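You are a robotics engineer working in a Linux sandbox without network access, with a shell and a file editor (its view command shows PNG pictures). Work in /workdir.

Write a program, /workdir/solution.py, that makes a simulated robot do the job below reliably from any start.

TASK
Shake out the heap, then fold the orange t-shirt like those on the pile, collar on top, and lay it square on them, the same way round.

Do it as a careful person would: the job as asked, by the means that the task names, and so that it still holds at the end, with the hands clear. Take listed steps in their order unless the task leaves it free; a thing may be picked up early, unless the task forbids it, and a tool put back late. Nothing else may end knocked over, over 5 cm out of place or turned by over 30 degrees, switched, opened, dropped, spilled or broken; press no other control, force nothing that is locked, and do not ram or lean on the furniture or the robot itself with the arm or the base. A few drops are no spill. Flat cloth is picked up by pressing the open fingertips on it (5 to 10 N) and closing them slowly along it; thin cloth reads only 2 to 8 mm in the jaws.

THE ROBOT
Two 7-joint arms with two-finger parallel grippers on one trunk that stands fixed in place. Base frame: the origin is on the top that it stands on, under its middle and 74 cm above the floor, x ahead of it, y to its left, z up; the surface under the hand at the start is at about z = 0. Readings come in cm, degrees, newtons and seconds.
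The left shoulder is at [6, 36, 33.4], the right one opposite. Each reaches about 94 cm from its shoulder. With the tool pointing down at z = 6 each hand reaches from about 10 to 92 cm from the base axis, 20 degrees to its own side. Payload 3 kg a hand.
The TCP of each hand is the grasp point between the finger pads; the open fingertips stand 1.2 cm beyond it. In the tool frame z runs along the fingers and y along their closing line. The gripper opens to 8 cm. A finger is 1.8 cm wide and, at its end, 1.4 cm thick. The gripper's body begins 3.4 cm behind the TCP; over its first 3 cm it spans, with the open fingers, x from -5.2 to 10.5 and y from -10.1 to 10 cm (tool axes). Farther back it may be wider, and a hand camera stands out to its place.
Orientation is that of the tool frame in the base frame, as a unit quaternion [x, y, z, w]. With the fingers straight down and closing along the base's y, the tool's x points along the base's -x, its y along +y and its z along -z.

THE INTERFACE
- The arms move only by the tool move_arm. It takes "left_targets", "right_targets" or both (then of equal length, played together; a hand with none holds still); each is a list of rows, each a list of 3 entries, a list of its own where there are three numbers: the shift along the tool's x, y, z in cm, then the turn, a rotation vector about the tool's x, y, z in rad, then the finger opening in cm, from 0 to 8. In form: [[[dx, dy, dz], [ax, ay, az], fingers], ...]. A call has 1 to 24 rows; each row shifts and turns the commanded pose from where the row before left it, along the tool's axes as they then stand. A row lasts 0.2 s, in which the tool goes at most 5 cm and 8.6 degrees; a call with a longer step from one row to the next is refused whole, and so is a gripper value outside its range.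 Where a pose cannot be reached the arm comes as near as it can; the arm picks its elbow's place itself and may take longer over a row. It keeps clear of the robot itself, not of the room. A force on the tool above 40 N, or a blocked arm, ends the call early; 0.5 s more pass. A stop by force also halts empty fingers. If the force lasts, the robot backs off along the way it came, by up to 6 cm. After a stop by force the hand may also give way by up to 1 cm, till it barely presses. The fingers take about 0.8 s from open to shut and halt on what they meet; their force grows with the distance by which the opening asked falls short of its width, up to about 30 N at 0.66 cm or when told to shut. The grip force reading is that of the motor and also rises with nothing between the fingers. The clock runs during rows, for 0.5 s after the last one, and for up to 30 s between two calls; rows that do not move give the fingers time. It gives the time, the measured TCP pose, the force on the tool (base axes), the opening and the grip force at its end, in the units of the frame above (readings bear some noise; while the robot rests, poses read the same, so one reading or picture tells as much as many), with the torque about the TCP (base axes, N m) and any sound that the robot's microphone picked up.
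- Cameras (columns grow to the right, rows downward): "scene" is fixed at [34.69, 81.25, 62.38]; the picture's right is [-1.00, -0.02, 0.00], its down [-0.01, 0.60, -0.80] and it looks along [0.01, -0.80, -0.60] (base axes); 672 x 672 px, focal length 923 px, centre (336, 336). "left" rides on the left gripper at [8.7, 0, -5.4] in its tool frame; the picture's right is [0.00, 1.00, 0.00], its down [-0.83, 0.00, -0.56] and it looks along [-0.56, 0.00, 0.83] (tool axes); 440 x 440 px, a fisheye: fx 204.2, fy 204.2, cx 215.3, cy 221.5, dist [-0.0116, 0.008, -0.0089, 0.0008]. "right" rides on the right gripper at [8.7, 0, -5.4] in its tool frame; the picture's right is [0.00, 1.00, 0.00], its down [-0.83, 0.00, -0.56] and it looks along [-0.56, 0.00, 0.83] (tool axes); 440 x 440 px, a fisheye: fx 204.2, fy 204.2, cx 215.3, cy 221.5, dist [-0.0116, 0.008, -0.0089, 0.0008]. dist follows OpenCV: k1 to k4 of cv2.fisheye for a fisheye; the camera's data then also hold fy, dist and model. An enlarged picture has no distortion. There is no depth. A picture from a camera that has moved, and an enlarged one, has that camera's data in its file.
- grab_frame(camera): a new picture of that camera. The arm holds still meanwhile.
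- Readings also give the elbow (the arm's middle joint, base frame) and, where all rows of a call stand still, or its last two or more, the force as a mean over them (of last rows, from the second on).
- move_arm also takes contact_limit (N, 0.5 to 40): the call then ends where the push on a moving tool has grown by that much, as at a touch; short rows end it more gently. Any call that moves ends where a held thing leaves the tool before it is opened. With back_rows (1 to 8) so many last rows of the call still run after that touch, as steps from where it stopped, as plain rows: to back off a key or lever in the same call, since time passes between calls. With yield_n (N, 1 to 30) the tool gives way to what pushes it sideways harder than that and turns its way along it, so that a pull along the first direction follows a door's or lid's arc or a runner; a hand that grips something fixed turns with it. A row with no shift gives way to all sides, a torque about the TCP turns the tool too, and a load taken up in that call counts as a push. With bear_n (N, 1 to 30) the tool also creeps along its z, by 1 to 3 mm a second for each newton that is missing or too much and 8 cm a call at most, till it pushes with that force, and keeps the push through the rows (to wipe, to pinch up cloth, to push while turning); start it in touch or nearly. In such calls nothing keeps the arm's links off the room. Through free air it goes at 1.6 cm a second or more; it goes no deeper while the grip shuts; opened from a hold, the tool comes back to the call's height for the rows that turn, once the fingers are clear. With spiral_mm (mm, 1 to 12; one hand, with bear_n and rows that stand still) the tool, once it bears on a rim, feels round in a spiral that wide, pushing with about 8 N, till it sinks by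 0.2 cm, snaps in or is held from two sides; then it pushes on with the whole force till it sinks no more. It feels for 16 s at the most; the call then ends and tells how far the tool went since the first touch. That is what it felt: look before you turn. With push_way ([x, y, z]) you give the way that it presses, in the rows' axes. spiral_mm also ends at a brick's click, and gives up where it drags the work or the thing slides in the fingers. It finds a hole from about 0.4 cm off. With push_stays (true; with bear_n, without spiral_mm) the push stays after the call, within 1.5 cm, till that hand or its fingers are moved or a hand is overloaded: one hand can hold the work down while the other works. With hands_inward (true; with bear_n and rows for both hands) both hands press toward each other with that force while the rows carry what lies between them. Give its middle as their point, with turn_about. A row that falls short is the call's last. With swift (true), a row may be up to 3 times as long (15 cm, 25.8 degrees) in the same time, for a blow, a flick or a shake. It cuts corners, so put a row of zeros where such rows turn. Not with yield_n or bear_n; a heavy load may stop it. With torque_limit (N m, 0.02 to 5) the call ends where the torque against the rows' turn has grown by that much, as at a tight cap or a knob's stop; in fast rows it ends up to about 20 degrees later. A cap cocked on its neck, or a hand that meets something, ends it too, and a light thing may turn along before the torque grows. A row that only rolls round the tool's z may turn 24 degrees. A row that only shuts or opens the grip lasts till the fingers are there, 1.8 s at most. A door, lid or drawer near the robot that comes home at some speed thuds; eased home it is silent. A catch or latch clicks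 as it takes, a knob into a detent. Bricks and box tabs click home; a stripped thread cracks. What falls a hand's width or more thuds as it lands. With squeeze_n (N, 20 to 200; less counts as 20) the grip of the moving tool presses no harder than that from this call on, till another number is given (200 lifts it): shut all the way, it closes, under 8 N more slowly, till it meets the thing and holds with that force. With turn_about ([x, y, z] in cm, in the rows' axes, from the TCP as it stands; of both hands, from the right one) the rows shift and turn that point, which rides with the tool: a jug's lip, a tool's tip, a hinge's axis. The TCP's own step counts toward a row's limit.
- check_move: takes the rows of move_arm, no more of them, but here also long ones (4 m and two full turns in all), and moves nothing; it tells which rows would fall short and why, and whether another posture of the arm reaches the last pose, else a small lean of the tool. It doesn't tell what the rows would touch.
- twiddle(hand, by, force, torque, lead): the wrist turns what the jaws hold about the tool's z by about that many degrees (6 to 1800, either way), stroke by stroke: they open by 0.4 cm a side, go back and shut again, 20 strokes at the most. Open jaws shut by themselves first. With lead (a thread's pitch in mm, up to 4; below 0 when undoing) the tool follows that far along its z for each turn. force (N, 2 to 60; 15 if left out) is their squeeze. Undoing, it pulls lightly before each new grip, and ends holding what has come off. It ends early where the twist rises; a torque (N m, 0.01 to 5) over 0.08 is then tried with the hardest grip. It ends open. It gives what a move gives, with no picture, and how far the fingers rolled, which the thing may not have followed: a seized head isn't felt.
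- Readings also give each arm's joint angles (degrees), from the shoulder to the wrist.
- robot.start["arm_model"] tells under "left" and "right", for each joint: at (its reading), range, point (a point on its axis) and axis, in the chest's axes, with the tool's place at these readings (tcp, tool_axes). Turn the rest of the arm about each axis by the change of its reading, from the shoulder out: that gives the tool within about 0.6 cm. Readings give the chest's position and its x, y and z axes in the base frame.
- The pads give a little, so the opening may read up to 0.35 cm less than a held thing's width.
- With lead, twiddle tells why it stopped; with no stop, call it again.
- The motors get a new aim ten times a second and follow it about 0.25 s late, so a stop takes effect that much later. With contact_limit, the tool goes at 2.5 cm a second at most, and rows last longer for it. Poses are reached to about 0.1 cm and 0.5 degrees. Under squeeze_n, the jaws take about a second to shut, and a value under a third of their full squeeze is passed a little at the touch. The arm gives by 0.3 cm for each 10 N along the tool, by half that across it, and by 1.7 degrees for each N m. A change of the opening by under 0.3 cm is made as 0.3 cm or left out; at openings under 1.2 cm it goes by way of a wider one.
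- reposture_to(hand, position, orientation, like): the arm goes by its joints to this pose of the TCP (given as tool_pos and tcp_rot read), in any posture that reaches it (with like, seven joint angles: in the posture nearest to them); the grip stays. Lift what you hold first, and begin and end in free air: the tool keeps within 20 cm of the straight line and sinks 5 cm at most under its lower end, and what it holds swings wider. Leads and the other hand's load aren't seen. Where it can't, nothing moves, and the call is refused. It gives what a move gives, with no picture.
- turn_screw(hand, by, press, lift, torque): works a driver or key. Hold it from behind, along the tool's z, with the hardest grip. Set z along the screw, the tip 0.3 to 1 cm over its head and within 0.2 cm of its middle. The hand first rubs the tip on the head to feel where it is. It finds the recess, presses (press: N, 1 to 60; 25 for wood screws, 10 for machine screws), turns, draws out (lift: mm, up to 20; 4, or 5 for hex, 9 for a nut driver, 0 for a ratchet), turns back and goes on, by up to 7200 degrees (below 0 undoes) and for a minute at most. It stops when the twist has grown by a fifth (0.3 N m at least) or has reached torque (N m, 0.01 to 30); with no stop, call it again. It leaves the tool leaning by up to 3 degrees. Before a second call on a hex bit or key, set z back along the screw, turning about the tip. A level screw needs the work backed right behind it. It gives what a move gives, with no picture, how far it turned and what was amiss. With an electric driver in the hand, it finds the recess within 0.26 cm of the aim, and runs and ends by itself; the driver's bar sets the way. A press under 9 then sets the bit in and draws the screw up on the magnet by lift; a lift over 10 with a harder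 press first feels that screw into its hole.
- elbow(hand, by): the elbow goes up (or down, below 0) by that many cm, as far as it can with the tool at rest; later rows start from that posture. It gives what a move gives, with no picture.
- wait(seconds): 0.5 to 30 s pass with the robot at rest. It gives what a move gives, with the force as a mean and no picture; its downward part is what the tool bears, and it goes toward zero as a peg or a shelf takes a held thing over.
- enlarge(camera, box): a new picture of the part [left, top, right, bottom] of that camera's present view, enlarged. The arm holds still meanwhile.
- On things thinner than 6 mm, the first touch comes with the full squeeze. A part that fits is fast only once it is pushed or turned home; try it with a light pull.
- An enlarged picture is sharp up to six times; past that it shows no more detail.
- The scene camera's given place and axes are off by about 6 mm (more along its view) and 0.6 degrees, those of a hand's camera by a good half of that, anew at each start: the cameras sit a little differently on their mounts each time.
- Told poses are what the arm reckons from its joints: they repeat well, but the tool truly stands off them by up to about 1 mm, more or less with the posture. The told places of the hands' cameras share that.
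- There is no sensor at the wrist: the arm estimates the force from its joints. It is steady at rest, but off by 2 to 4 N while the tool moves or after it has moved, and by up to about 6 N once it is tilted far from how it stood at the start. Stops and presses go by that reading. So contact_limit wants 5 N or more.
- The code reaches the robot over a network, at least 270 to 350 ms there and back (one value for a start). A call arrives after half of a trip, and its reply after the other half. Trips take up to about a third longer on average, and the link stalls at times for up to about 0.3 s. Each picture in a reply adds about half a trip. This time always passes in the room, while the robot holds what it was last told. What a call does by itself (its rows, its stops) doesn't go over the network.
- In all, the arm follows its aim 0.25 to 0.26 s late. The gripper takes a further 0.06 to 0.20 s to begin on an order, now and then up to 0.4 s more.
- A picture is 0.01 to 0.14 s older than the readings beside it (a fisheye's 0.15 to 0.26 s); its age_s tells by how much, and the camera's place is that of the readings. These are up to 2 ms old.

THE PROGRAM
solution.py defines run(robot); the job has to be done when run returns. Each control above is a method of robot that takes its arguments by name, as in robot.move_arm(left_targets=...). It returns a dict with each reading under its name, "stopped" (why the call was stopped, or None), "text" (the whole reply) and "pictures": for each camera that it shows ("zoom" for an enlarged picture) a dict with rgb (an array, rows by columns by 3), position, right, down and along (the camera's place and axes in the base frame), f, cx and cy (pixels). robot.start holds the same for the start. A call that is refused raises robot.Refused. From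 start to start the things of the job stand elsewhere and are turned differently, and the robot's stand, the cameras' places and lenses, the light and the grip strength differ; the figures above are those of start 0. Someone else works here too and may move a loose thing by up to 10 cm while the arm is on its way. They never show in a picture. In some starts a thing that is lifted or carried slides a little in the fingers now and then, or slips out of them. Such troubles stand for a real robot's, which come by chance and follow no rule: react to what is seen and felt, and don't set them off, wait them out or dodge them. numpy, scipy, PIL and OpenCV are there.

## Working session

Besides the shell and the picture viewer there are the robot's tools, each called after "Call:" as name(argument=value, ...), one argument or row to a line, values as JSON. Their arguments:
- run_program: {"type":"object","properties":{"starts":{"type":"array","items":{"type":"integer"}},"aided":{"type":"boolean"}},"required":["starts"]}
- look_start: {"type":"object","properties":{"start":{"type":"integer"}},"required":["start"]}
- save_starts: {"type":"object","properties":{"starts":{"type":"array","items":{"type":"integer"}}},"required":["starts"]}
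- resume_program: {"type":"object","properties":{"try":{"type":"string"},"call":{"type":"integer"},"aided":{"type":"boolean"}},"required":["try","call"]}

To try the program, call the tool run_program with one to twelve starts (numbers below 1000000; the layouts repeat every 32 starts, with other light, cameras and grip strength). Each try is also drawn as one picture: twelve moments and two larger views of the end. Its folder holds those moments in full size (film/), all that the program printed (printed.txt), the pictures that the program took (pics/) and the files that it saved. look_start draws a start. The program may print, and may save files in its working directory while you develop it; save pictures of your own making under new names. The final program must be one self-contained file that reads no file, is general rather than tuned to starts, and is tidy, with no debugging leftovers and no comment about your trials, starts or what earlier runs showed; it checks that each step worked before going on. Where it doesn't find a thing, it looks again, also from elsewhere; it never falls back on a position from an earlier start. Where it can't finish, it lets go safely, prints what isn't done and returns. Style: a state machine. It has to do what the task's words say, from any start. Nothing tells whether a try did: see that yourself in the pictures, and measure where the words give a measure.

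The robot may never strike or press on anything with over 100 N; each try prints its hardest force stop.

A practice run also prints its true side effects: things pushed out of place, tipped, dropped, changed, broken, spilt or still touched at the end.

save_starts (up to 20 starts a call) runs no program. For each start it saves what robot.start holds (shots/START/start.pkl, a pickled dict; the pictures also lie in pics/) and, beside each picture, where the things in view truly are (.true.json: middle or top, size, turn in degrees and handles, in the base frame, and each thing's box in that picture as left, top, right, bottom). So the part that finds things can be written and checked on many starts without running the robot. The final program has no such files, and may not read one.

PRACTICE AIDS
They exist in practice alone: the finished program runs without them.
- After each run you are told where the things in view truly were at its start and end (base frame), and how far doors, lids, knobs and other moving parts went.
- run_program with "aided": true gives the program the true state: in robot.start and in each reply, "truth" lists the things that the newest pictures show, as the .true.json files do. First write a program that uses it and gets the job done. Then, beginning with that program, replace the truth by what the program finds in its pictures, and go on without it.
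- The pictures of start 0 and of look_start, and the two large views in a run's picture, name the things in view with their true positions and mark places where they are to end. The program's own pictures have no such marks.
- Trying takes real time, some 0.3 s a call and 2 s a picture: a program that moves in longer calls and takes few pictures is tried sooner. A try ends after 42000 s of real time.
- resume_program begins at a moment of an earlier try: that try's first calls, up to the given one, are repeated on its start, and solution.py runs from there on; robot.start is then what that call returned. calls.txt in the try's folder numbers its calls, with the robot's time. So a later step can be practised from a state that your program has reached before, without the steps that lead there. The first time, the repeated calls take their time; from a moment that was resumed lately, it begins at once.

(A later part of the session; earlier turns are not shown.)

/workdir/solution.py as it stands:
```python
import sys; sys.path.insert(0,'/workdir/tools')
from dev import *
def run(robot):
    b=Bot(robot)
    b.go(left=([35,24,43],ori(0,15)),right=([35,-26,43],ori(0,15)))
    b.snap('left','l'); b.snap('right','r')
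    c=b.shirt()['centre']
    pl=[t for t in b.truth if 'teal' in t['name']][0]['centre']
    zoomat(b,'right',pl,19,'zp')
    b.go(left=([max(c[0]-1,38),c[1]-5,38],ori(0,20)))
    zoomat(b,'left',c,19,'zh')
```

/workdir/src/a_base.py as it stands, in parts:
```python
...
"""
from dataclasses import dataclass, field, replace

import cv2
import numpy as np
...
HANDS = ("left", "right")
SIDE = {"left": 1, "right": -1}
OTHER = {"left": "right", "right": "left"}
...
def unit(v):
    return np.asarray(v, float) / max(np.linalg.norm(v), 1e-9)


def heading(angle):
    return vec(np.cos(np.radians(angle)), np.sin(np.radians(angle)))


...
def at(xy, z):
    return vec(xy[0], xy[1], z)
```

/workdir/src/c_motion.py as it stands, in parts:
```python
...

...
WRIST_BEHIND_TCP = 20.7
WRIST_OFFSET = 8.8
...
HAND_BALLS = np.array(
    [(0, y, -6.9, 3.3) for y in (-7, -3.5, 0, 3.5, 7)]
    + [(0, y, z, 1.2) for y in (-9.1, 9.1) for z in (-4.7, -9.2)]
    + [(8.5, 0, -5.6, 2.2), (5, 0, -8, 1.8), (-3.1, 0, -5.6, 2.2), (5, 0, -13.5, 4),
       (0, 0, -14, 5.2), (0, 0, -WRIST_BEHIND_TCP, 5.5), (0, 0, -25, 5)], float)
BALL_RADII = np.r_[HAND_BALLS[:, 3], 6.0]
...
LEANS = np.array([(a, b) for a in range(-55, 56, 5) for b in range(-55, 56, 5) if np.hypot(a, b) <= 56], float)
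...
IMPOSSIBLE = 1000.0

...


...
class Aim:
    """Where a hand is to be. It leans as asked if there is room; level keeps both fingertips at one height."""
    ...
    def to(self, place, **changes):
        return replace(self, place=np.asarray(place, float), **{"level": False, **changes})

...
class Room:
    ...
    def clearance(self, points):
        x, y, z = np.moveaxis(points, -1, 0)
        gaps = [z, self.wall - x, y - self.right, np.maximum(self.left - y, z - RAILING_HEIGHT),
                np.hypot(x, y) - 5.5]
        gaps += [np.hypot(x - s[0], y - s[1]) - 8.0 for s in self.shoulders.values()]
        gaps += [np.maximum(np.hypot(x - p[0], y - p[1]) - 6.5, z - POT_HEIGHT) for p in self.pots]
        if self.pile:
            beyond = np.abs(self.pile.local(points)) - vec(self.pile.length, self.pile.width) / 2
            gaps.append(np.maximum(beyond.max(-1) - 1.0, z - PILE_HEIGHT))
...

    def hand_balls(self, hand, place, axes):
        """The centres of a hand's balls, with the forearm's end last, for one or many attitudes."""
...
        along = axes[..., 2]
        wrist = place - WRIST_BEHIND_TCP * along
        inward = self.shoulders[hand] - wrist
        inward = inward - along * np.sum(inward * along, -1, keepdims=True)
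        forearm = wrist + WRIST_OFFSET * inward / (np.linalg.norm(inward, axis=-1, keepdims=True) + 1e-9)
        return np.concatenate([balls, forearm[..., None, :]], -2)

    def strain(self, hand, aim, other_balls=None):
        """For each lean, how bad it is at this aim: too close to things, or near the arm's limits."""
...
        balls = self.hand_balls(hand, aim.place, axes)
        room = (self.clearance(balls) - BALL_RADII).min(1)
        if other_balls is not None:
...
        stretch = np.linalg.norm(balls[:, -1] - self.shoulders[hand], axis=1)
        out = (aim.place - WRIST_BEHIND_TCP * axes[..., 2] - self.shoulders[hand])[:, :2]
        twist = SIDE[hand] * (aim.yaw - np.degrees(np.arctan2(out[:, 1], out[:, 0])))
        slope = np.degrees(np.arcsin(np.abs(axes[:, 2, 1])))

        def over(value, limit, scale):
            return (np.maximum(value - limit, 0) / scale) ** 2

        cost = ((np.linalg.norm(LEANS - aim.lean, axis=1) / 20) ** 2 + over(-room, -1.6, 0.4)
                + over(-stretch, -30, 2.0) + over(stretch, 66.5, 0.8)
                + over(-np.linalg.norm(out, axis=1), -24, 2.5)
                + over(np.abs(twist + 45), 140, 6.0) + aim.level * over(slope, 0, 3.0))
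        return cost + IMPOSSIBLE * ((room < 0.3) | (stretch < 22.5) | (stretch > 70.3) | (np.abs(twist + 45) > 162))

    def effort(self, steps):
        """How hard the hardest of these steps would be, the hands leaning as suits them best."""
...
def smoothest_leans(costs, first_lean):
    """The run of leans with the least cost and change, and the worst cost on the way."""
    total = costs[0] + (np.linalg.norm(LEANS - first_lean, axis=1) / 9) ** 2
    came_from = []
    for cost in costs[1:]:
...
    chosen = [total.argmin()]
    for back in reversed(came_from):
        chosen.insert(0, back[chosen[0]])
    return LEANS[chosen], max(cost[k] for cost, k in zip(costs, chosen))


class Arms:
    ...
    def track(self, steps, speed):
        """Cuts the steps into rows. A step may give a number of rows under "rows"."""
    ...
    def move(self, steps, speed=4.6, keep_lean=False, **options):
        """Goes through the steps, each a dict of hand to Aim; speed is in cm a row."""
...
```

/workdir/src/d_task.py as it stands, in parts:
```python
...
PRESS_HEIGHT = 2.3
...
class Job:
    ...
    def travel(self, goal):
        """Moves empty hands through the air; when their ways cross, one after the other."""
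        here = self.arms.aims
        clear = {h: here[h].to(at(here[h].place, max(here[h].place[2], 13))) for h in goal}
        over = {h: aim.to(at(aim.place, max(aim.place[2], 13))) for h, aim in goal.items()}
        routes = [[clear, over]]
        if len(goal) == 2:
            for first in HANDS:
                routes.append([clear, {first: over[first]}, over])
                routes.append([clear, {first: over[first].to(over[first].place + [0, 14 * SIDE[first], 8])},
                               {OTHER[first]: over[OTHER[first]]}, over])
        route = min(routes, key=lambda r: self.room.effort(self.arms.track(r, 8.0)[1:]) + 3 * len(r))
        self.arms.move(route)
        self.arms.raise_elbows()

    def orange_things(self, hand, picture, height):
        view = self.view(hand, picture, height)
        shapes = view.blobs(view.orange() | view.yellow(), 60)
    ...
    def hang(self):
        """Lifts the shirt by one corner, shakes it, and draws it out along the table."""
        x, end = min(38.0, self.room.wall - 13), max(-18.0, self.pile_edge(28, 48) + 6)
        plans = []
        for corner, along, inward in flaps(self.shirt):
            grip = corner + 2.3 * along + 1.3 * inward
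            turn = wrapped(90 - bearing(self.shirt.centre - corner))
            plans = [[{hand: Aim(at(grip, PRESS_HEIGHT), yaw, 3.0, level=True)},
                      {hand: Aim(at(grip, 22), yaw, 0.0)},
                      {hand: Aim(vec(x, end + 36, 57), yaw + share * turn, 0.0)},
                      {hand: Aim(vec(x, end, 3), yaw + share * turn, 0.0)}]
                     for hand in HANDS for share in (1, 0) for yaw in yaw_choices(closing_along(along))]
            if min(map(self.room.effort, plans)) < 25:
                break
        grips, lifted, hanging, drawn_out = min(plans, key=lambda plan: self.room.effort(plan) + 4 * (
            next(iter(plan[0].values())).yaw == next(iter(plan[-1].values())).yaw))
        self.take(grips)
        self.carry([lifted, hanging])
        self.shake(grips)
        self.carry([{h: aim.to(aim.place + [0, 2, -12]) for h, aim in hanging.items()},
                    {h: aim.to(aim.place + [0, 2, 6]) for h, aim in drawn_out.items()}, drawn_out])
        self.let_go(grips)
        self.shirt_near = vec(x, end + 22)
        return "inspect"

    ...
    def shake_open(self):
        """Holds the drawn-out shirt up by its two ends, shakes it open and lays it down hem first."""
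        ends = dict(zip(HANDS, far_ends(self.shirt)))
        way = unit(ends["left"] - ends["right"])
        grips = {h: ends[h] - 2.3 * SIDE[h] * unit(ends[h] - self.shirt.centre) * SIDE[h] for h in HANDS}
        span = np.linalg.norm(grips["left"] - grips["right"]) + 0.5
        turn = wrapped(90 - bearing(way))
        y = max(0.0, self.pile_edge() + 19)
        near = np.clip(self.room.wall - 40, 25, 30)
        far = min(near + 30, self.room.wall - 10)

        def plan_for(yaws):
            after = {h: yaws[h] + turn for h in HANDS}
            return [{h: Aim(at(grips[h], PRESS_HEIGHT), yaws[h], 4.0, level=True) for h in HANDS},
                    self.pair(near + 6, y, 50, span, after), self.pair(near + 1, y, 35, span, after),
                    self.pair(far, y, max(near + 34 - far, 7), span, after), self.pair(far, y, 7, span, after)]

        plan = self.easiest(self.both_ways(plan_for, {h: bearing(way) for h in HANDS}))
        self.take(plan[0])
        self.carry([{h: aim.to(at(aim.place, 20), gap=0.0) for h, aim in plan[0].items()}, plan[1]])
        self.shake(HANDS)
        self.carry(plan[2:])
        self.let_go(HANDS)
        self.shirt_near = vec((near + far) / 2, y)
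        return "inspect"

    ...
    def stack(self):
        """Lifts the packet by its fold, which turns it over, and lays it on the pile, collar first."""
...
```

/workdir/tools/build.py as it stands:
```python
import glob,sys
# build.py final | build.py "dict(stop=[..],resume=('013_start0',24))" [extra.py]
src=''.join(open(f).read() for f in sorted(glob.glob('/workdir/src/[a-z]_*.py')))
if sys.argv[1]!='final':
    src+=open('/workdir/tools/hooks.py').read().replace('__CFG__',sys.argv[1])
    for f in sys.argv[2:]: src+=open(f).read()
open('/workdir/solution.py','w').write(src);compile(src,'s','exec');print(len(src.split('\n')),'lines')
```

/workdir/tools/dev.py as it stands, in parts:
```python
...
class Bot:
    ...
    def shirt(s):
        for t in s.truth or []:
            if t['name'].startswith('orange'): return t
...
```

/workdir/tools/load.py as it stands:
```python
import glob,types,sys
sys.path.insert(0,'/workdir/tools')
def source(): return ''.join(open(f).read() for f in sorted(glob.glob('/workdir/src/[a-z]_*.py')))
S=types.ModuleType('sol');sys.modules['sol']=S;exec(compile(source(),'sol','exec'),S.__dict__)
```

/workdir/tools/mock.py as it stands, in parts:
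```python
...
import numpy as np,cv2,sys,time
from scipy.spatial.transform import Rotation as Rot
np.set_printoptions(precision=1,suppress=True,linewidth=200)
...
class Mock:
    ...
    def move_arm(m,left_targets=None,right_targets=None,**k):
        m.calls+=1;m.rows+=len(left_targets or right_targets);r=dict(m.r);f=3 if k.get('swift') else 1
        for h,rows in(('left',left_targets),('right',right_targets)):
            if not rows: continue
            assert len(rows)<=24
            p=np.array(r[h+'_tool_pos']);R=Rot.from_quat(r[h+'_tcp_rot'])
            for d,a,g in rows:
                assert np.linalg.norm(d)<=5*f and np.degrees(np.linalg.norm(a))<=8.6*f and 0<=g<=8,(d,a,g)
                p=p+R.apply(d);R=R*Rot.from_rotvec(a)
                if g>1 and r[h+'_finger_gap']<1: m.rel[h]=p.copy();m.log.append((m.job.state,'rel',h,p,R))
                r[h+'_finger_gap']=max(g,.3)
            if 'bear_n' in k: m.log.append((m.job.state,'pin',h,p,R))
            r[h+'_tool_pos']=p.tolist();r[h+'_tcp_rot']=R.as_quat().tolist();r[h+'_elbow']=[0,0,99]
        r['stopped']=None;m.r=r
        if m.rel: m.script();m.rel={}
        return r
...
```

```bash
cd /workdir; python3 - <<'EOF'
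s=open('src/c_motion.py').read()
s=s.replace('''def attitude(yaw, lean):
    """Tool axes for fingers pointing down, turned by yaw (0: closing along y), the wrist leaning."""
    lean = np.radians(lean)
    tilt = Rotation.from_rotvec(np.stack([-lean[..., 1], lean[..., 0], 0 * lean[..., 0]], -1))
    return (tilt * Rotation.from_euler("z", yaw, degrees=True)).as_matrix() @ FINGERS_DOWN
''','''def tilt(lean):
    return Rotation.from_rotvec(np.asarray(lean) @ [[0, 1, 0], [-1, 0, 0]], degrees=True).as_matrix()


def upright(yaw):
    """Tool axes for fingers pointing down; at yaw 0 they close along y, the camera toward the robot."""
    c, s = heading(yaw)
    return np.array([[-c, -s, 0], [-s, c, 0], [0, 0, -1]])


def attitude(yaw, lean):
    return tilt(lean) @ upright(yaw)


TILTS = tilt(LEANS)
''')
s=s.replace("FINGERS_DOWN = np.diag([-1.0, 1.0, -1.0])\n","")
s=s.replace('''        balls = place + np.einsum("...ij,kj->...ki", axes, HAND_BALLS[:, :3])''','''        balls = place + HAND_BALLS[:, :3] @ np.swapaxes(axes, -1, -2)''')
s=s.replace("axes = attitude(aim.yaw, LEANS)\n","axes = TILTS @ upright(aim.yaw)\n")
s=s.replace('''            apart = np.linalg.norm(balls[:, :, None] - other_balls, axis=-1) - BALL_RADII[:, None] - BALL_RADII
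            room = np.minimum(room, apart.min((1, 2)) - 1.5)''','''            apart = (cdist(other_balls, balls.reshape(-1, 3)) - BALL_RADII[:, None]).min(0)
            room = np.minimum(room, (apart.reshape(len(LEANS), -1) - BALL_RADII).min(1) - 1.5)''')
s=s.replace('''        return np.min(gaps, axis=0)''','''        return reduce(np.minimum, gaps)''')
s=s.replace("beyond.max(-1) - 1.0","np.maximum(beyond[..., 0], beyond[..., 1]) - 1.0")
s=s.replace('''        options = total[:, None] + (LEAN_STEPS / 9) ** 2
        came_from.append(options.argmin(0))
        total = options.min(0) + cost''','''        options = LEAN_CHANGE_COSTS + total
        came_from.append(options.argmin(1))
        total = options[np.arange(len(LEANS)), came_from[-1]] + cost''')
s=s.replace("LEAN_STEPS = np.linalg.norm(LEANS[:, None] - LEANS[None], axis=2)","LEAN_CHANGE_COSTS = (cdist(LEANS, LEANS) / 9) ** 2")
open('src/c_motion.py','w').write(s)
s=open('src/a_base.py').read()
s=s.replace("from dataclasses import dataclass, field, replace\n","from dataclasses import dataclass, field, replace\nfrom functools import reduce\n").replace("from scipy.spatial.transform","from scipy.spatial.distance import cdist\nfrom scipy.spatial.transform")
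open('src/a_base.py','w').write(s)
s=open('src/d_task.py').read()
s=s.replace('''        routes = [[clear, over]]
        if len(goal) == 2:
            for first in HANDS:
                routes.append([clear, {first: over[first]}, over])
                routes.append([clear, {first: over[first].to(over[first].place + [0, 14 * SIDE[first], 8])},
                               {OTHER[first]: over[OTHER[first]]}, over])
        route = min(routes, key=lambda r: self.room.effort(self.arms.track(r, 8.0)[1:]) + 3 * len(r))
        self.arms.move(route)
''','''        routes = [[clear, over]]
        routes += [[clear, {first: over[first]}, over] for first in HANDS]
        routes += [[clear, {first: over[first].to(over[first].place + [0, 14 * SIDE[first], 8])},
                    {OTHER[first]: over[OTHER[first]]}, over] for first in HANDS]
        least = self.room.effort([clear, over])
        efforts = []
        for route in routes:
            efforts.append(self.room.effort(self.arms.track(route, 8.0)[1:]))
            if efforts[-1] < least + 6:
                break
        self.arms.move(routes[int(np.argmin(efforts))])
''')
s=s.replace('''[[{hand: Aim(at(grip, PRESS_HEIGHT), yaw, 3.0, level=True)},''','''[[{hand: Aim(at(grip, PRESS_HEIGHT), yaw, 3.0, tuple(-15 * inward), level=True)},''')
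s=s.replace("ends[h] - 2.3 * SIDE[h] * unit(ends[h] - self.shirt.centre) * SIDE[h]","ends[h] - 2.3 * unit(ends[h] - self.shirt.centre)")
open('src/d_task.py','w').write(s)
s=open('tools/mock.py').read()
s=s.replace("if g>1 and r[h+'_finger_gap']<1:","if g>.35 and r[h+'_finger_gap']<.35:")
open('tools/mock.py','w').write(s)
EOF
cd tools; export OMP_NUM_THREADS=1; python3 -m cProfile -s cumtime mock.py 0 | egrep -v "frozen|importlib" | head -60 | cut -c1-150
```

```text
The shirt lies folded on the pile.
0 wall 65 check 13 rows 642 calls 79 cpu 6 | _hem.rel.r(35,-10) tack.rel.l(25,5) tack.rel.r(35,-25)
    hang pin left [49.5 25.2  2.3] cam dir [-0.9  0.5] lean [10. -5.]
    hang rel left [ 38. -18.   3.] cam dir [-0.4  0.9] lean [-0.  5.]
    shake_open pin left [38.  23.2  2.3] cam dir [0. 1.] lean [  0. -10.]
    shake_open pin right [ 38.  -17.    2.3] cam dir [-0. -1.] lean [0. 0.]
    shake_open rel left [55.  20.3  7. ] cam dir [0. 1.] lean [-20.   0.]
    shake_open rel right [ 55.  -20.3   7. ] cam dir [-0. -1.] lean [-20.  -0.]
    turn_over pin left [25.1 13.5  2.3] cam dir [-0.   0.9] lean [ -0. -20.]
    turn_over pin right [ 25.1 -13.7   2.3] cam dir [ 0. -1.] lean [ 5. 10.]
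    turn_over rel left [53.5 13.8  2.6] cam dir [-0.  1.] lean [-5. -0.]
    turn_over rel right [ 53.5 -13.4   2.6] cam dir [-0. -1.] lean [-5. -0.]
    fold_left pin left [52.2 13.1  2.3] cam dir [ 1. -0.] lean [ 0. -0.]
    fold_left pin right [25.4 20.3  2.3] cam dir [-1.  0.] lean [-0. -0.]
    fold_left rel left [52.2  5.3  2.5] cam dir [ 1. -0.] lean [ 0. -0.]
    fold_left rel right [25.4 -1.7  2.5] cam dir [-1.  0.] lean [-0. -0.]
    fold_right pin left [ 25.9 -19.7   2.3] cam dir [ 1. -0.] lean [-5. -0.]
    fold_right pin right [ 52.3 -12.8   2.3] cam dir [-1.  0.] lean [5. 0.]
    fold_right rel left [25.9  2.   2.5] cam dir [ 1. -0.] lean [-0.  0.]
    fold_right rel right [52.3 -4.9  2.5] cam dir [-1.  0.] lean [ 0. -0.]
    fold_hem pin left [50.3  7.2  3.2] cam dir [-0.  1.] lean [-0.  0.]
    fold_hem pin right [50.3 -6.8  3.2] cam dir [ 0. -1.] lean [-0.  0.]
    fold_hem rel left [17.8  7.2  3.8] cam dir [0. 1.] lean [ 10. -15.]
    fold_hem rel right [17.8 -6.8  3.8] cam dir [-0.1 -1. ] lean [ 35. -10.]
    stack pin left [30.5  7.   4.2] cam dir [-0.  1.] lean [-0. -0.]
    stack pin right [30.6 -6.6  4.2] cam dir [ 0. -1.] lean [-0. -5.]
    stack rel left [ 22.7 -31.3   7.6] cam dir [-0.2  1. ] lean [25.  5.]
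    stack rel right [ 25.4 -44.6   7.6] cam dir [ 0.  -0.9] lean [ 35. -25.]
         1306018 function calls (1286717 primitive calls) in 6.237 seconds

   Ordered by: cumulative time

   ncalls  tottime  percall  cumtime  percall filename:lineno(function)
    535/1    0.006    0.000    6.238    6.238 {built-in method builtins.exec}
        1    0.000    0.000    6.238    6.238 mock.py:1(<module>)
        1    0.001    0.001    5.628    5.628 mock.py:63(go)
        1    0.000    0.000    5.530    5.530 sol:1016(run)
       13    0.001    0.000    5.530    0.425 mock.py:67(w)
     2872    0.315    0.000    3.044    0.001 sol:427(strain)
        8    0.002    0.000    2.241    0.280 sol:700(find_shirt)
      114    0.009    0.000    1.884    0.017 sol:449(effort)
       55    0.036    0.001    1.681    0.031 sol:561(move)
       18    0.002    0.000    1.645    0.091 sol:677(travel)
       45    0.006    0.000    1.461    0.032 sol:542(plan)
       72    0.003    0.000    1.449    0.020 __init__.py:1(<module>)
     2872    0.891    0.000    1.267    0.000 sol:406(clearance)
        4    0.000    0.000    1.013    0.253 sol:806(inspect)
        6    0.000    0.000    0.940    0.157 sol:748(easiest)
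       11    0.000    0.000    0.937    0.085 sol:666(go_look)
       20    0.001    0.000    0.831    0.042 sol:519(picture)
       20    0.410    0.020    0.822    0.041 mock.py:51(render)
       17    0.001    0.000    0.821    0.048 sol:695(orange_things)
        7    0.000    0.000    0.807    0.115 sol:760(take)
        1    0.000    0.000    0.724    0.724 sol:974(stack)
        1    0.000    0.000    0.680    0.680 sol:943(fold_left)
        2    0.000    0.000    0.669    0.335 sol:919(fold_side)
        1    0.000    0.000    0.653    0.653 sol:949(fold_right)
     1997    0.008    0.000    0.641    0.000 distance.py:2793(cdist)
     1997    0.629    0.000    0.629    0.000 {built-in method scipy.spatial._distance_pybind.cdist_euclidean}
       24    0.001    0.000    0.606    0.025 sol:114(blobs)
```

```bash
cd /workdir; sed -i 's/over(-stretch, -30, 2.0)/over(-stretch, -28, 2.0)/' src/c_motion.py; cd tools; export OMP_NUM_THREADS=1; (python3 mock.py $(seq 0 15) > /tmp/m1.txt 2>&1 & python3 mock.py $(seq 16 31) > /tmp/m2.txt 2>&1; wait); cat /tmp/m1.txt /tmp/m2.txt | grep -v "^The shirt" | sed 's/rows.*|//' | cut -c1-230
```

```text
0 wall 65 check 13  _hem.rel.r(30,-5) tack.rel.l(25,5) tack.rel.r(30,-25)
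1 wall 65 check 13  _hem.rel.r(30,-5) tack.rel.l(25,10) tack.rel.r(28,-35)
2 wall 65 check 13  _hem.rel.r(30,-5) tack.rel.r(-30,-38)
3 wall 75 check 13 
4 wall 70 check 13  tack.rel.r(30,-10)
5 wall 65 check 13  _hem.rel.r(30,-5) tack.rel.r(25,-20)
6 wall 75 check 13  tack.rel.r(20,-10)
7 wall 65 check 13  _hem.rel.r(30,-15) tack.rel.r(30,-10)
stack: the hands have no room to take the shirt there
8 wall 70 recove 13 
stack: the right hand has no room for its next move
9 wall 55 recove 13  tack.pin.r(5,-55)
stack: the right hand has no room for its next move
10 wall 60 recove 13  over.rel.l(-25,0) over.rel.r(-25,0) _hem.rel.r(30,-5)
11 wall 50 shake_ 17  open.rel.l(-20,-20) open.rel.r(-20,20) open.rel.l(-20,-20) open.rel.r(-20,20) open.rel.l(-20,-20) open.rel.r(-20,20)
12 wall 75 check 13  tack.rel.l(-10,25)
13 wall 65 check 13  _hem.rel.r(30,-10) tack.rel.r(30,-10)
14 wall 75 check 13  _hem.rel.l(15,-25) _hem.rel.r(-15,-20) tack.rel.r(35,-5)
15 wall 75 check 13 
16 wall 70 check 13  _hem.rel.l(20,-22)
17 wall 65 check 13  _hem.rel.r(30,-5) tack.rel.r(30,-15)
stack: the right hand has no room for its next move
18 wall 55 recove 13 
19 wall 65 check 13  _hem.rel.r(30,-5)
20 wall 65 check 13  _hem.rel.r(30,-5) tack.rel.r(20,-15)
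21 wall 65 check 13  _hem.rel.r(30,-10) tack.rel.l(30,15) tack.rel.r(35,-20)
22 wall 75 check 13 
23 wall 75 check 13  tack.rel.r(25,-20)
24 wall 75 check 13  tack.rel.r(35,-5)
25 wall 65 check 13  _hem.rel.r(30,-5) tack.rel.r(25,-15)
26 wall 65 check 13  _hem.rel.r(30,-5) tack.rel.r(18,-40)
27 wall 75 check 13 
28 wall 75 check 13 
29 wall 50 shake_ 17  open.rel.l(-20,-20) open.rel.r(-20,20) open.rel.l(-20,-20) open.rel.r(-20,20) open.rel.l(-20,-20) open.rel.r(-20,20)
turn_over: the right hand has no room for its next move
30 wall 55 recove 8  open.rel.l(-20,-10) over.pin.l(0,-30)
31 wall 75 check 13 
```

```bash
cd /workdir
python3 tools/build.py "dict(limit={'inspect':6,'recover':2},real=3600)"
```

```text
1113 lines
```

Call:
run_program(
  starts=[0,1,3,4,6,7,14,16,17,19,22,27],
  aided=true,
)

```text
start 0: the program ran to its end; ended at 139 s after 50 calls; force stops 0; side effects: none; picture: runs/013_start0/film.png
truly, at the start (base frame, cm): orange t-shirt middle [42.1, 31.9, 3.2], its own corners (two of the hem, then the upper outer ends) [[34.2, 28.2, 0.2], [40.9, 31.9, 0.1], [49.0, 23.3, 0.1], [34.6, 37.5, 0.1]], the middle of its top edge [51.4, 31.3, 0.2], 21% lying open
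truly, at the end (base frame, cm): orange t-shirt middle [52.4, 1.7, 1.3], its own corners (two of the hem, then the upper outer ends) [[54.8, -23.2, 0.2], [37.3, -2.7, 0.4], [53.7, 15.5, 1.1], [43.6, -2.0, 0.1]], the middle of its top edge [57.3, 17.5, 0.2], 39% lying open; folded teal t-shirt middle [34.3, -35.7, 3.1], turned -80.0 degrees; folded white t-shirt middle [34.2, -34.7, 1.0], turned -83.0 degrees
survey@0 inspect@5 hang@9 inspect@16 shake_open@19 inspect@26 hang@31 inspect@39 shake_open@43 inspect@50 t 138.7 real 4022

start 1: the program ran to its end; ended at 146 s after 55 calls; force stops 0; side effects: none; picture: runs/013_start1/film.png
truly, at the start (base frame, cm): orange t-shirt middle [42.3, 29.1, 3.2], its own corners (two of the hem, then the upper outer ends) [[33.7, 27.2, 0.2], [41.1, 29.4, 0.1], [47.2, 19.3, 0.1], [36.2, 36.2, 0.1]], the middle of its top edge [51.2, 26.5, 0.2], 21% lying open
truly, at the end (base frame, cm): orange t-shirt middle [31.0, -0.9, 0.7], its own corners (two of the hem, then the upper outer ends) [[52.8, 12.3, 1.3], [50.6, -13.4, 1.5], [19.1, -14.0, 1.6], [21.2, 19.0, 0.2]], the middle of its top edge [12.2, -2.1, 0.6], 87% lying open; folded teal t-shirt middle [31.7, -38.0, 3.1], turned -92.0 degrees; folded white t-shirt middle [31.5, -37.9, 1.0], turned -95.0 degrees
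turn_over: a pinch came up empty
survey@0 inspect@5 hang@8 inspect@15 shake_open@18 inspect@25 turn_over@28 recover@31 inspect@32 turn_over@36 inspect@44 turn_over@47 inspect@55 t 146.3 real 3720

start 3: the program ran to its end; ended at 129 s after 47 calls; force stops 0; side effects: none; picture: runs/013_start3/film.png
truly, at the start (base frame, cm): orange t-shirt middle [50.8, 26.2, 3.2], its own corners (two of the hem, then the upper outer ends) [[42.8, 22.7, 0.2], [49.6, 26.2, 0.1], [57.5, 17.4, 0.1], [43.6, 32.1, 0.1]], the middle of its top edge [60.1, 25.3, 0.2], 21% lying open
truly, at the end (base frame, cm): orange t-shirt middle [55.2, 2.3, 0.9], its own corners (two of the hem, then the upper outer ends) [[62.6, -22.5, 0.2], [39.2, -11.6, 0.2], [44.5, 21.7, 0.2], [47.7, 2.5, 0.1]], the middle of its top edge [64.7, 19.8, 0.5], 61% lying open; folded teal t-shirt middle [52.4, -36.4, 3.1], turned -103.0 degrees; folded white t-shirt middle [52.3, -36.3, 1.0], turned -105.0 degrees
survey@0 inspect@5 hang@8 inspect@15 shake_open@18 inspect@25 hang@28 inspect@36 shake_open@40 inspect@47 t 129.3 real 3644

start 4: the program ran to its end; ended at 178 s after 67 calls; force stops 0; side effects: none; picture: runs/013_start4/film.png
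truly, at the start (base frame, cm): orange t-shirt middle [48.4, 32.6, 3.2], its own corners (two of the hem, then the upper outer ends) [[39.8, 30.9, 0.2], [47.2, 32.9, 0.1], [53.1, 22.6, 0.1], [42.5, 39.8, 0.1]], the middle of its top edge [57.3, 29.8, 0.2], 20% lying open
truly, at the end (base frame, cm): orange t-shirt middle [38.8, -0.1, 0.9], its own corners (two of the hem, then the upper outer ends) [[59.3, 8.1, 0.8], [61.1, -11.4, 1.1], [29.8, -13.7, 0.1], [28.3, 13.8, 0.1]], the middle of its top edge [18.9, -2.0, 1.0], 76% lying open; folded teal t-shirt middle [42.1, -37.2, 3.1], turned -100.0 degrees; folded white t-shirt middle [41.9, -37.3, 1.0], turned -103.0 degrees
fold_right: a hand did not get to its place
survey@0 inspect@5 hang@8 inspect@15 shake_open@18 inspect@25 turn_over@28 inspect@36 fold_left@39 fold_right@50 recover@52 inspect@53 turn_over@58 inspect@67 t 177.5 real 3812

start 6: the program ran to its end; ended at 161 s after 57 calls; force stops 0; side effects: none; picture: runs/013_start6/film.png
truly, at the start (base frame, cm): orange t-shirt middle [55.6, 32.2, 3.2], its own corners (two of the hem, then the upper outer ends) [[46.8, 32.3, 0.2], [54.5, 32.7, 0.1], [58.1, 21.5, 0.1], [51.3, 40.5, 0.1]], the middle of its top edge [63.7, 27.7, 0.2], 21% lying open
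truly, at the end (base frame, cm): orange t-shirt middle [39.5, -0.7, 0.7], its own corners (two of the hem, then the upper outer ends) [[62.2, 4.2, 1.2], [60.6, -15.1, 1.1], [25.5, -21.0, 1.0], [34.3, 5.9, 3.4]], the middle of its top edge [19.6, 3.5, 0.3], 76% lying open; folded teal t-shirt middle [35.5, -45.3, 3.1], turned -78.0 degrees; folded white t-shirt middle [35.4, -44.4, 1.0], turned -80.0 degrees
turn_over: a pinch came up empty
survey@0 inspect@5 hang@8 inspect@15 shake_open@18 inspect@25 turn_over@28 recover@31 inspect@32 turn_over@35 inspect@43 fold_left@46 fold_right@57 t 160.2 real 3880

start 7: the program ran to its end; ended at 132 s after 48 calls; force stops 0; side effects: none; picture: runs/013_start7/film.png
truly, at the start (base frame, cm): orange t-shirt middle [44.9, 46.2, 3.2], its own corners (two of the hem, then the upper outer ends) [[36.1, 45.4, 0.2], [43.7, 46.6, 0.1], [48.4, 35.8, 0.1], [39.8, 54.0, 0.1]], the middle of its top edge [53.4, 42.5, 0.2], 21% lying open
truly, at the end (base frame, cm): orange t-shirt middle [32.5, 1.2, 0.8], its own corners (two of the hem, then the upper outer ends) [[53.8, 5.6, 2.5], [54.4, -11.2, 1.7], [21.1, -15.9, 1.4], [20.9, 7.1, 1.4]], the middle of its top edge [12.7, 2.9, 0.6], 71% lying open; folded teal t-shirt middle [42.3, -34.1, 3.1], turned -104.0 degrees; folded white t-shirt middle [42.2, -33.9, 1.0], turned -106.0 degrees; flowerpot middle [43.0, -54.5, 4.5], turned 180.0 degrees; yellow peg middle [30.5, -50.5, 0.8], turned -10.0 degrees
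survey@0 inspect@5 hang@8 inspect@15 shake_open@18 inspect@25 turn_over@28 inspect@36 fold_left@39 fold_right@48 t 131.2 real 3844

start 14: the program ran to its end; ended at 136 s after 49 calls; force stops 0; side effects: child tee is still touched; picture: runs/013_start14/film.png
truly, at the start (base frame, cm): orange t-shirt middle [52.2, 40.0, 3.2], its own corners (two of the hem, then the upper outer ends) [[43.6, 38.2, 0.2], [51.0, 40.2, 0.1], [57.0, 30.1, 0.1], [46.3, 47.2, 0.1]], the middle of its top edge [61.1, 37.3, 0.2], 21% lying open
truly, at the end (base frame, cm): orange t-shirt middle [52.6, 5.2, 0.5], its own corners (two of the hem, then the upper outer ends) [[60.8, 28.3, 0.2], [47.1, 11.7, 1.5], [63.0, -16.6, 0.0], [31.7, 15.8, 0.2]], the middle of its top edge [41.2, -8.5, 0.2], 73% lying open; folded white t-shirt middle [40.9, -28.6, 1.0], turned -124.0 degrees; folded teal t-shirt middle [41.0, -29.4, 3.1], turned -122.0 degrees; flowerpot middle [53.0, -54.5, 4.5], turned 180.0 degrees; yellow peg middle [40.5, -50.5, 0.8], turned -10.0 degrees
hang: the right hand has no room for its next move
hang: the right hand has no room for its next move
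hang: the right hand has no room for its next move
survey@0 inspect@5 hang@8 inspect@15 shake_open@18 inspect@25 hang@28 recover@32 inspect@33 hang@37 recover@41 inspect@42 hang@46 recover@49 t 135.6 real 3224

start 16: the program ran to its end; ended at 123 s after 43 calls; force stops 0; side effects: none; picture: runs/013_start16/film.png
truly, at the start (base frame, cm): orange t-shirt middle [40.4, 46.8, 3.2], its own corners (two of the hem, then the upper outer ends) [[31.6, 46.8, 0.2], [39.2, 47.3, 0.1], [43.0, 36.2, 0.1], [36.0, 55.1, 0.1]], the middle of its top edge [48.5, 42.4, 0.2], 21% lying open; folded teal t-shirt middle [49.1, -26.2, 3.1], turned -105.0 degrees; folded white t-shirt middle [48.9, -25.8, 1.0], turned -108.0 degrees
truly, at the end (base frame, cm): orange t-shirt middle [37.9, 14.9, 1.5], its own corners (two of the hem, then the upper outer ends) [[40.0, -11.0, 0.4], [35.1, 10.8, 0.2], [38.9, 19.1, 0.2], [43.8, 17.9, 0.1]], the middle of its top edge [42.0, 32.0, 0.2], 35% lying open; folded teal t-shirt middle [49.1, -26.2, 3.1], turned -105.0 degrees; folded white t-shirt middle [48.9, -25.8, 1.0], turned -108.0 degrees; yellow peg middle [35.5, -45.5, 0.8], turned -10.0 degrees; flowerpot middle [48.0, -49.5, 4.5], turned 180.0 degrees
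hang: the right hand has no room for its next move
survey@0 inspect@5 hang@8 inspect@15 shake_open@18 inspect@25 hang@28 recover@31 inspect@32 hang@35 inspect@43 t 122.2 real 3704

start 17: the program ran to its end; ended at 141 s after 52 calls; force stops 0; side effects: none; picture: runs/013_start17/film.png
truly, at the start (base frame, cm): orange t-shirt middle [37.1, 32.5, 3.2], its own corners (two of the hem, then the upper outer ends) [[29.8, 27.8, 0.2], [35.9, 32.3, 0.1], [45.1, 24.9, 0.1], [29.0, 37.1, 0.1]], the middle of its top edge [46.4, 33.1, 0.2], 21% lying open
truly, at the end (base frame, cm): orange t-shirt middle [38.5, 3.1, 1.4], its own corners (two of the hem, then the upper outer ends) [[42.2, -18.9, 0.3], [38.3, -0.5, 0.1], [33.1, 15.4, 0.1], [34.6, 4.4, 1.4]], the middle of its top edge [41.4, 14.6, 0.2], 34% lying open; folded teal t-shirt middle [36.6, -43.4, 3.1], turned -119.0 degrees; folded white t-shirt middle [36.4, -42.6, 1.0], turned -122.0 degrees; yellow peg middle [30.5, -60.5, 0.8], turned -10.0 degrees
hang: the right hand has no room for its next move
hang: the right hand has no room for its next move
survey@0 inspect@5 hang@8 inspect@15 shake_open@18 inspect@25 hang@30 recover@33 inspect@34 hang@37 recover@40 inspect@41 hang@44 inspect@52 t 140.7 real 4108

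start 19: the program ran to its end; ended at 130 s after 45 calls; force stops 0; side effects: none; picture: runs/013_start19/film.png
truly, at the start (base frame, cm): orange t-shirt middle [42.6, 32.5, 3.2], its own corners (two of the hem, then the upper outer ends) [[34.2, 30.0, 0.2], [41.4, 32.7, 0.1], [48.1, 23.0, 0.1], [36.1, 39.2, 0.1]], the middle of its top edge [51.7, 30.5, 0.2], 21% lying open
truly, at the end (base frame, cm): orange t-shirt middle [31.6, -1.1, 0.6], its own corners (two of the hem, then the upper outer ends) [[53.4, 14.1, 1.0], [54.2, -16.4, 1.4], [20.0, -19.8, 3.9], [21.6, 18.6, 0.5]], the middle of its top edge [12.1, -2.6, 0.5], 89% lying open; folded teal t-shirt middle [45.7, -39.9, 3.1], turned -81.0 degrees; folded white t-shirt middle [45.7, -39.0, 1.0], turned -83.0 degrees
turn_over: stopped in row 3 (left hand): the held thing left the tool; the commanded pose is now the measured one
survey@0 inspect@5 hang@8 inspect@15 shake_open@18 inspect@25 turn_over@28 recover@32 inspect@34 turn_over@37 inspect@45 t 130.1 real 3696

start 22: the program ran to its end; ended at 160 s after 60 calls; force stops 0; side effects: none; picture: runs/013_start22/film.png
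truly, at the start (base frame, cm): orange t-shirt middle [47.1, 34.4, 3.2], its own corners (two of the hem, then the upper outer ends) [[39.9, 29.4, 0.2], [45.9, 34.1, 0.1], [55.3, 27.1, 0.1], [38.8, 38.7, 0.1]], the middle of its top edge [56.3, 35.3, 0.2], 21% lying open
truly, at the end (base frame, cm): orange t-shirt middle [40.1, -2.0, 0.9], its own corners (two of the hem, then the upper outer ends) [[60.2, 1.9, 2.9], [61.8, -6.0, 1.9], [29.9, -0.5, 1.7], [31.0, -4.0, 1.4]], the middle of its top edge [19.8, -2.3, 0.2], 54% lying open; folded teal t-shirt middle [55.2, -39.3, 3.1], turned -83.0 degrees; folded white t-shirt middle [55.2, -38.6, 1.0], turned -85.0 degrees
survey@0 inspect@5 hang@8 inspect@15 shake_open@18 inspect@25 turn_over@28 inspect@36 fold_left@39 fold_right@49 fold_hem@60 t 159.3 real 3913

start 27: the program ran to its end; ended at 138 s after 49 calls; force stops 0; side effects: none; picture: runs/013_start27/film.png
truly, at the start (base frame, cm): orange t-shirt middle [55.8, 32.3, 3.2], its own corners (two of the hem, then the upper outer ends) [[47.5, 29.6, 0.2], [54.6, 32.5, 0.1], [61.7, 23.0, 0.1], [49.1, 38.8, 0.1]], the middle of its top edge [65.0, 30.7, 0.2], 21% lying open
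truly, at the end (base frame, cm): orange t-shirt middle [39.8, -1.9, 0.8], its own corners (two of the hem, then the upper outer ends) [[62.5, 4.5, 1.9], [60.5, -13.9, 1.0], [27.8, -20.9, 1.5], [30.5, -0.8, 2.5]], the middle of its top edge [19.8, 1.7, 0.3], 73% lying open; folded teal t-shirt middle [38.0, -46.7, 3.1], turned -87.0 degrees; folded white t-shirt middle [38.0, -46.2, 1.0], turned -90.0 degrees
survey@0 inspect@5 hang@8 inspect@15 shake_open@18 inspect@25 turn_over@28 inspect@36 fold_left@39 fold_right@49 t 137.2 real 3681
```

```bash
cd /workdir; ls; ls tools runs | head -100
```

```text
pics
runs
shots
solution.py
src
start0
tools
viz
runs:
002_start1
004_start0
005_start0
006_start0
007_start0
007_start16
007_start29
007_start6
008_start1
008_start10
008_start11
008_start12
008_start13
008_start2
008_start3
008_start4
008_start5
008_start7
008_start8
008_start9
009_start0
010_start0
011_start0
011_start14
011_start15
011_start16
011_start17
011_start18
011_start19
011_start20
011_start21
011_start6
012_start22
012_start23
012_start24
012_start25
012_start26
012_start27
012_start28
012_start29
012_start30
012_start31
013_start0
013_start1
013_start14
013_start16
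013_start17
013_start19
013_start22
013_start27
013_start3
013_start4
013_start6
013_start7

tools:
__pycache__
build.py
data.py
dev.py
geo.py
hooks.py
lay.py
lay2.py
layouts.py
load.py
mock.py
mont.py
show.py
t_survey.py
tops.py
```

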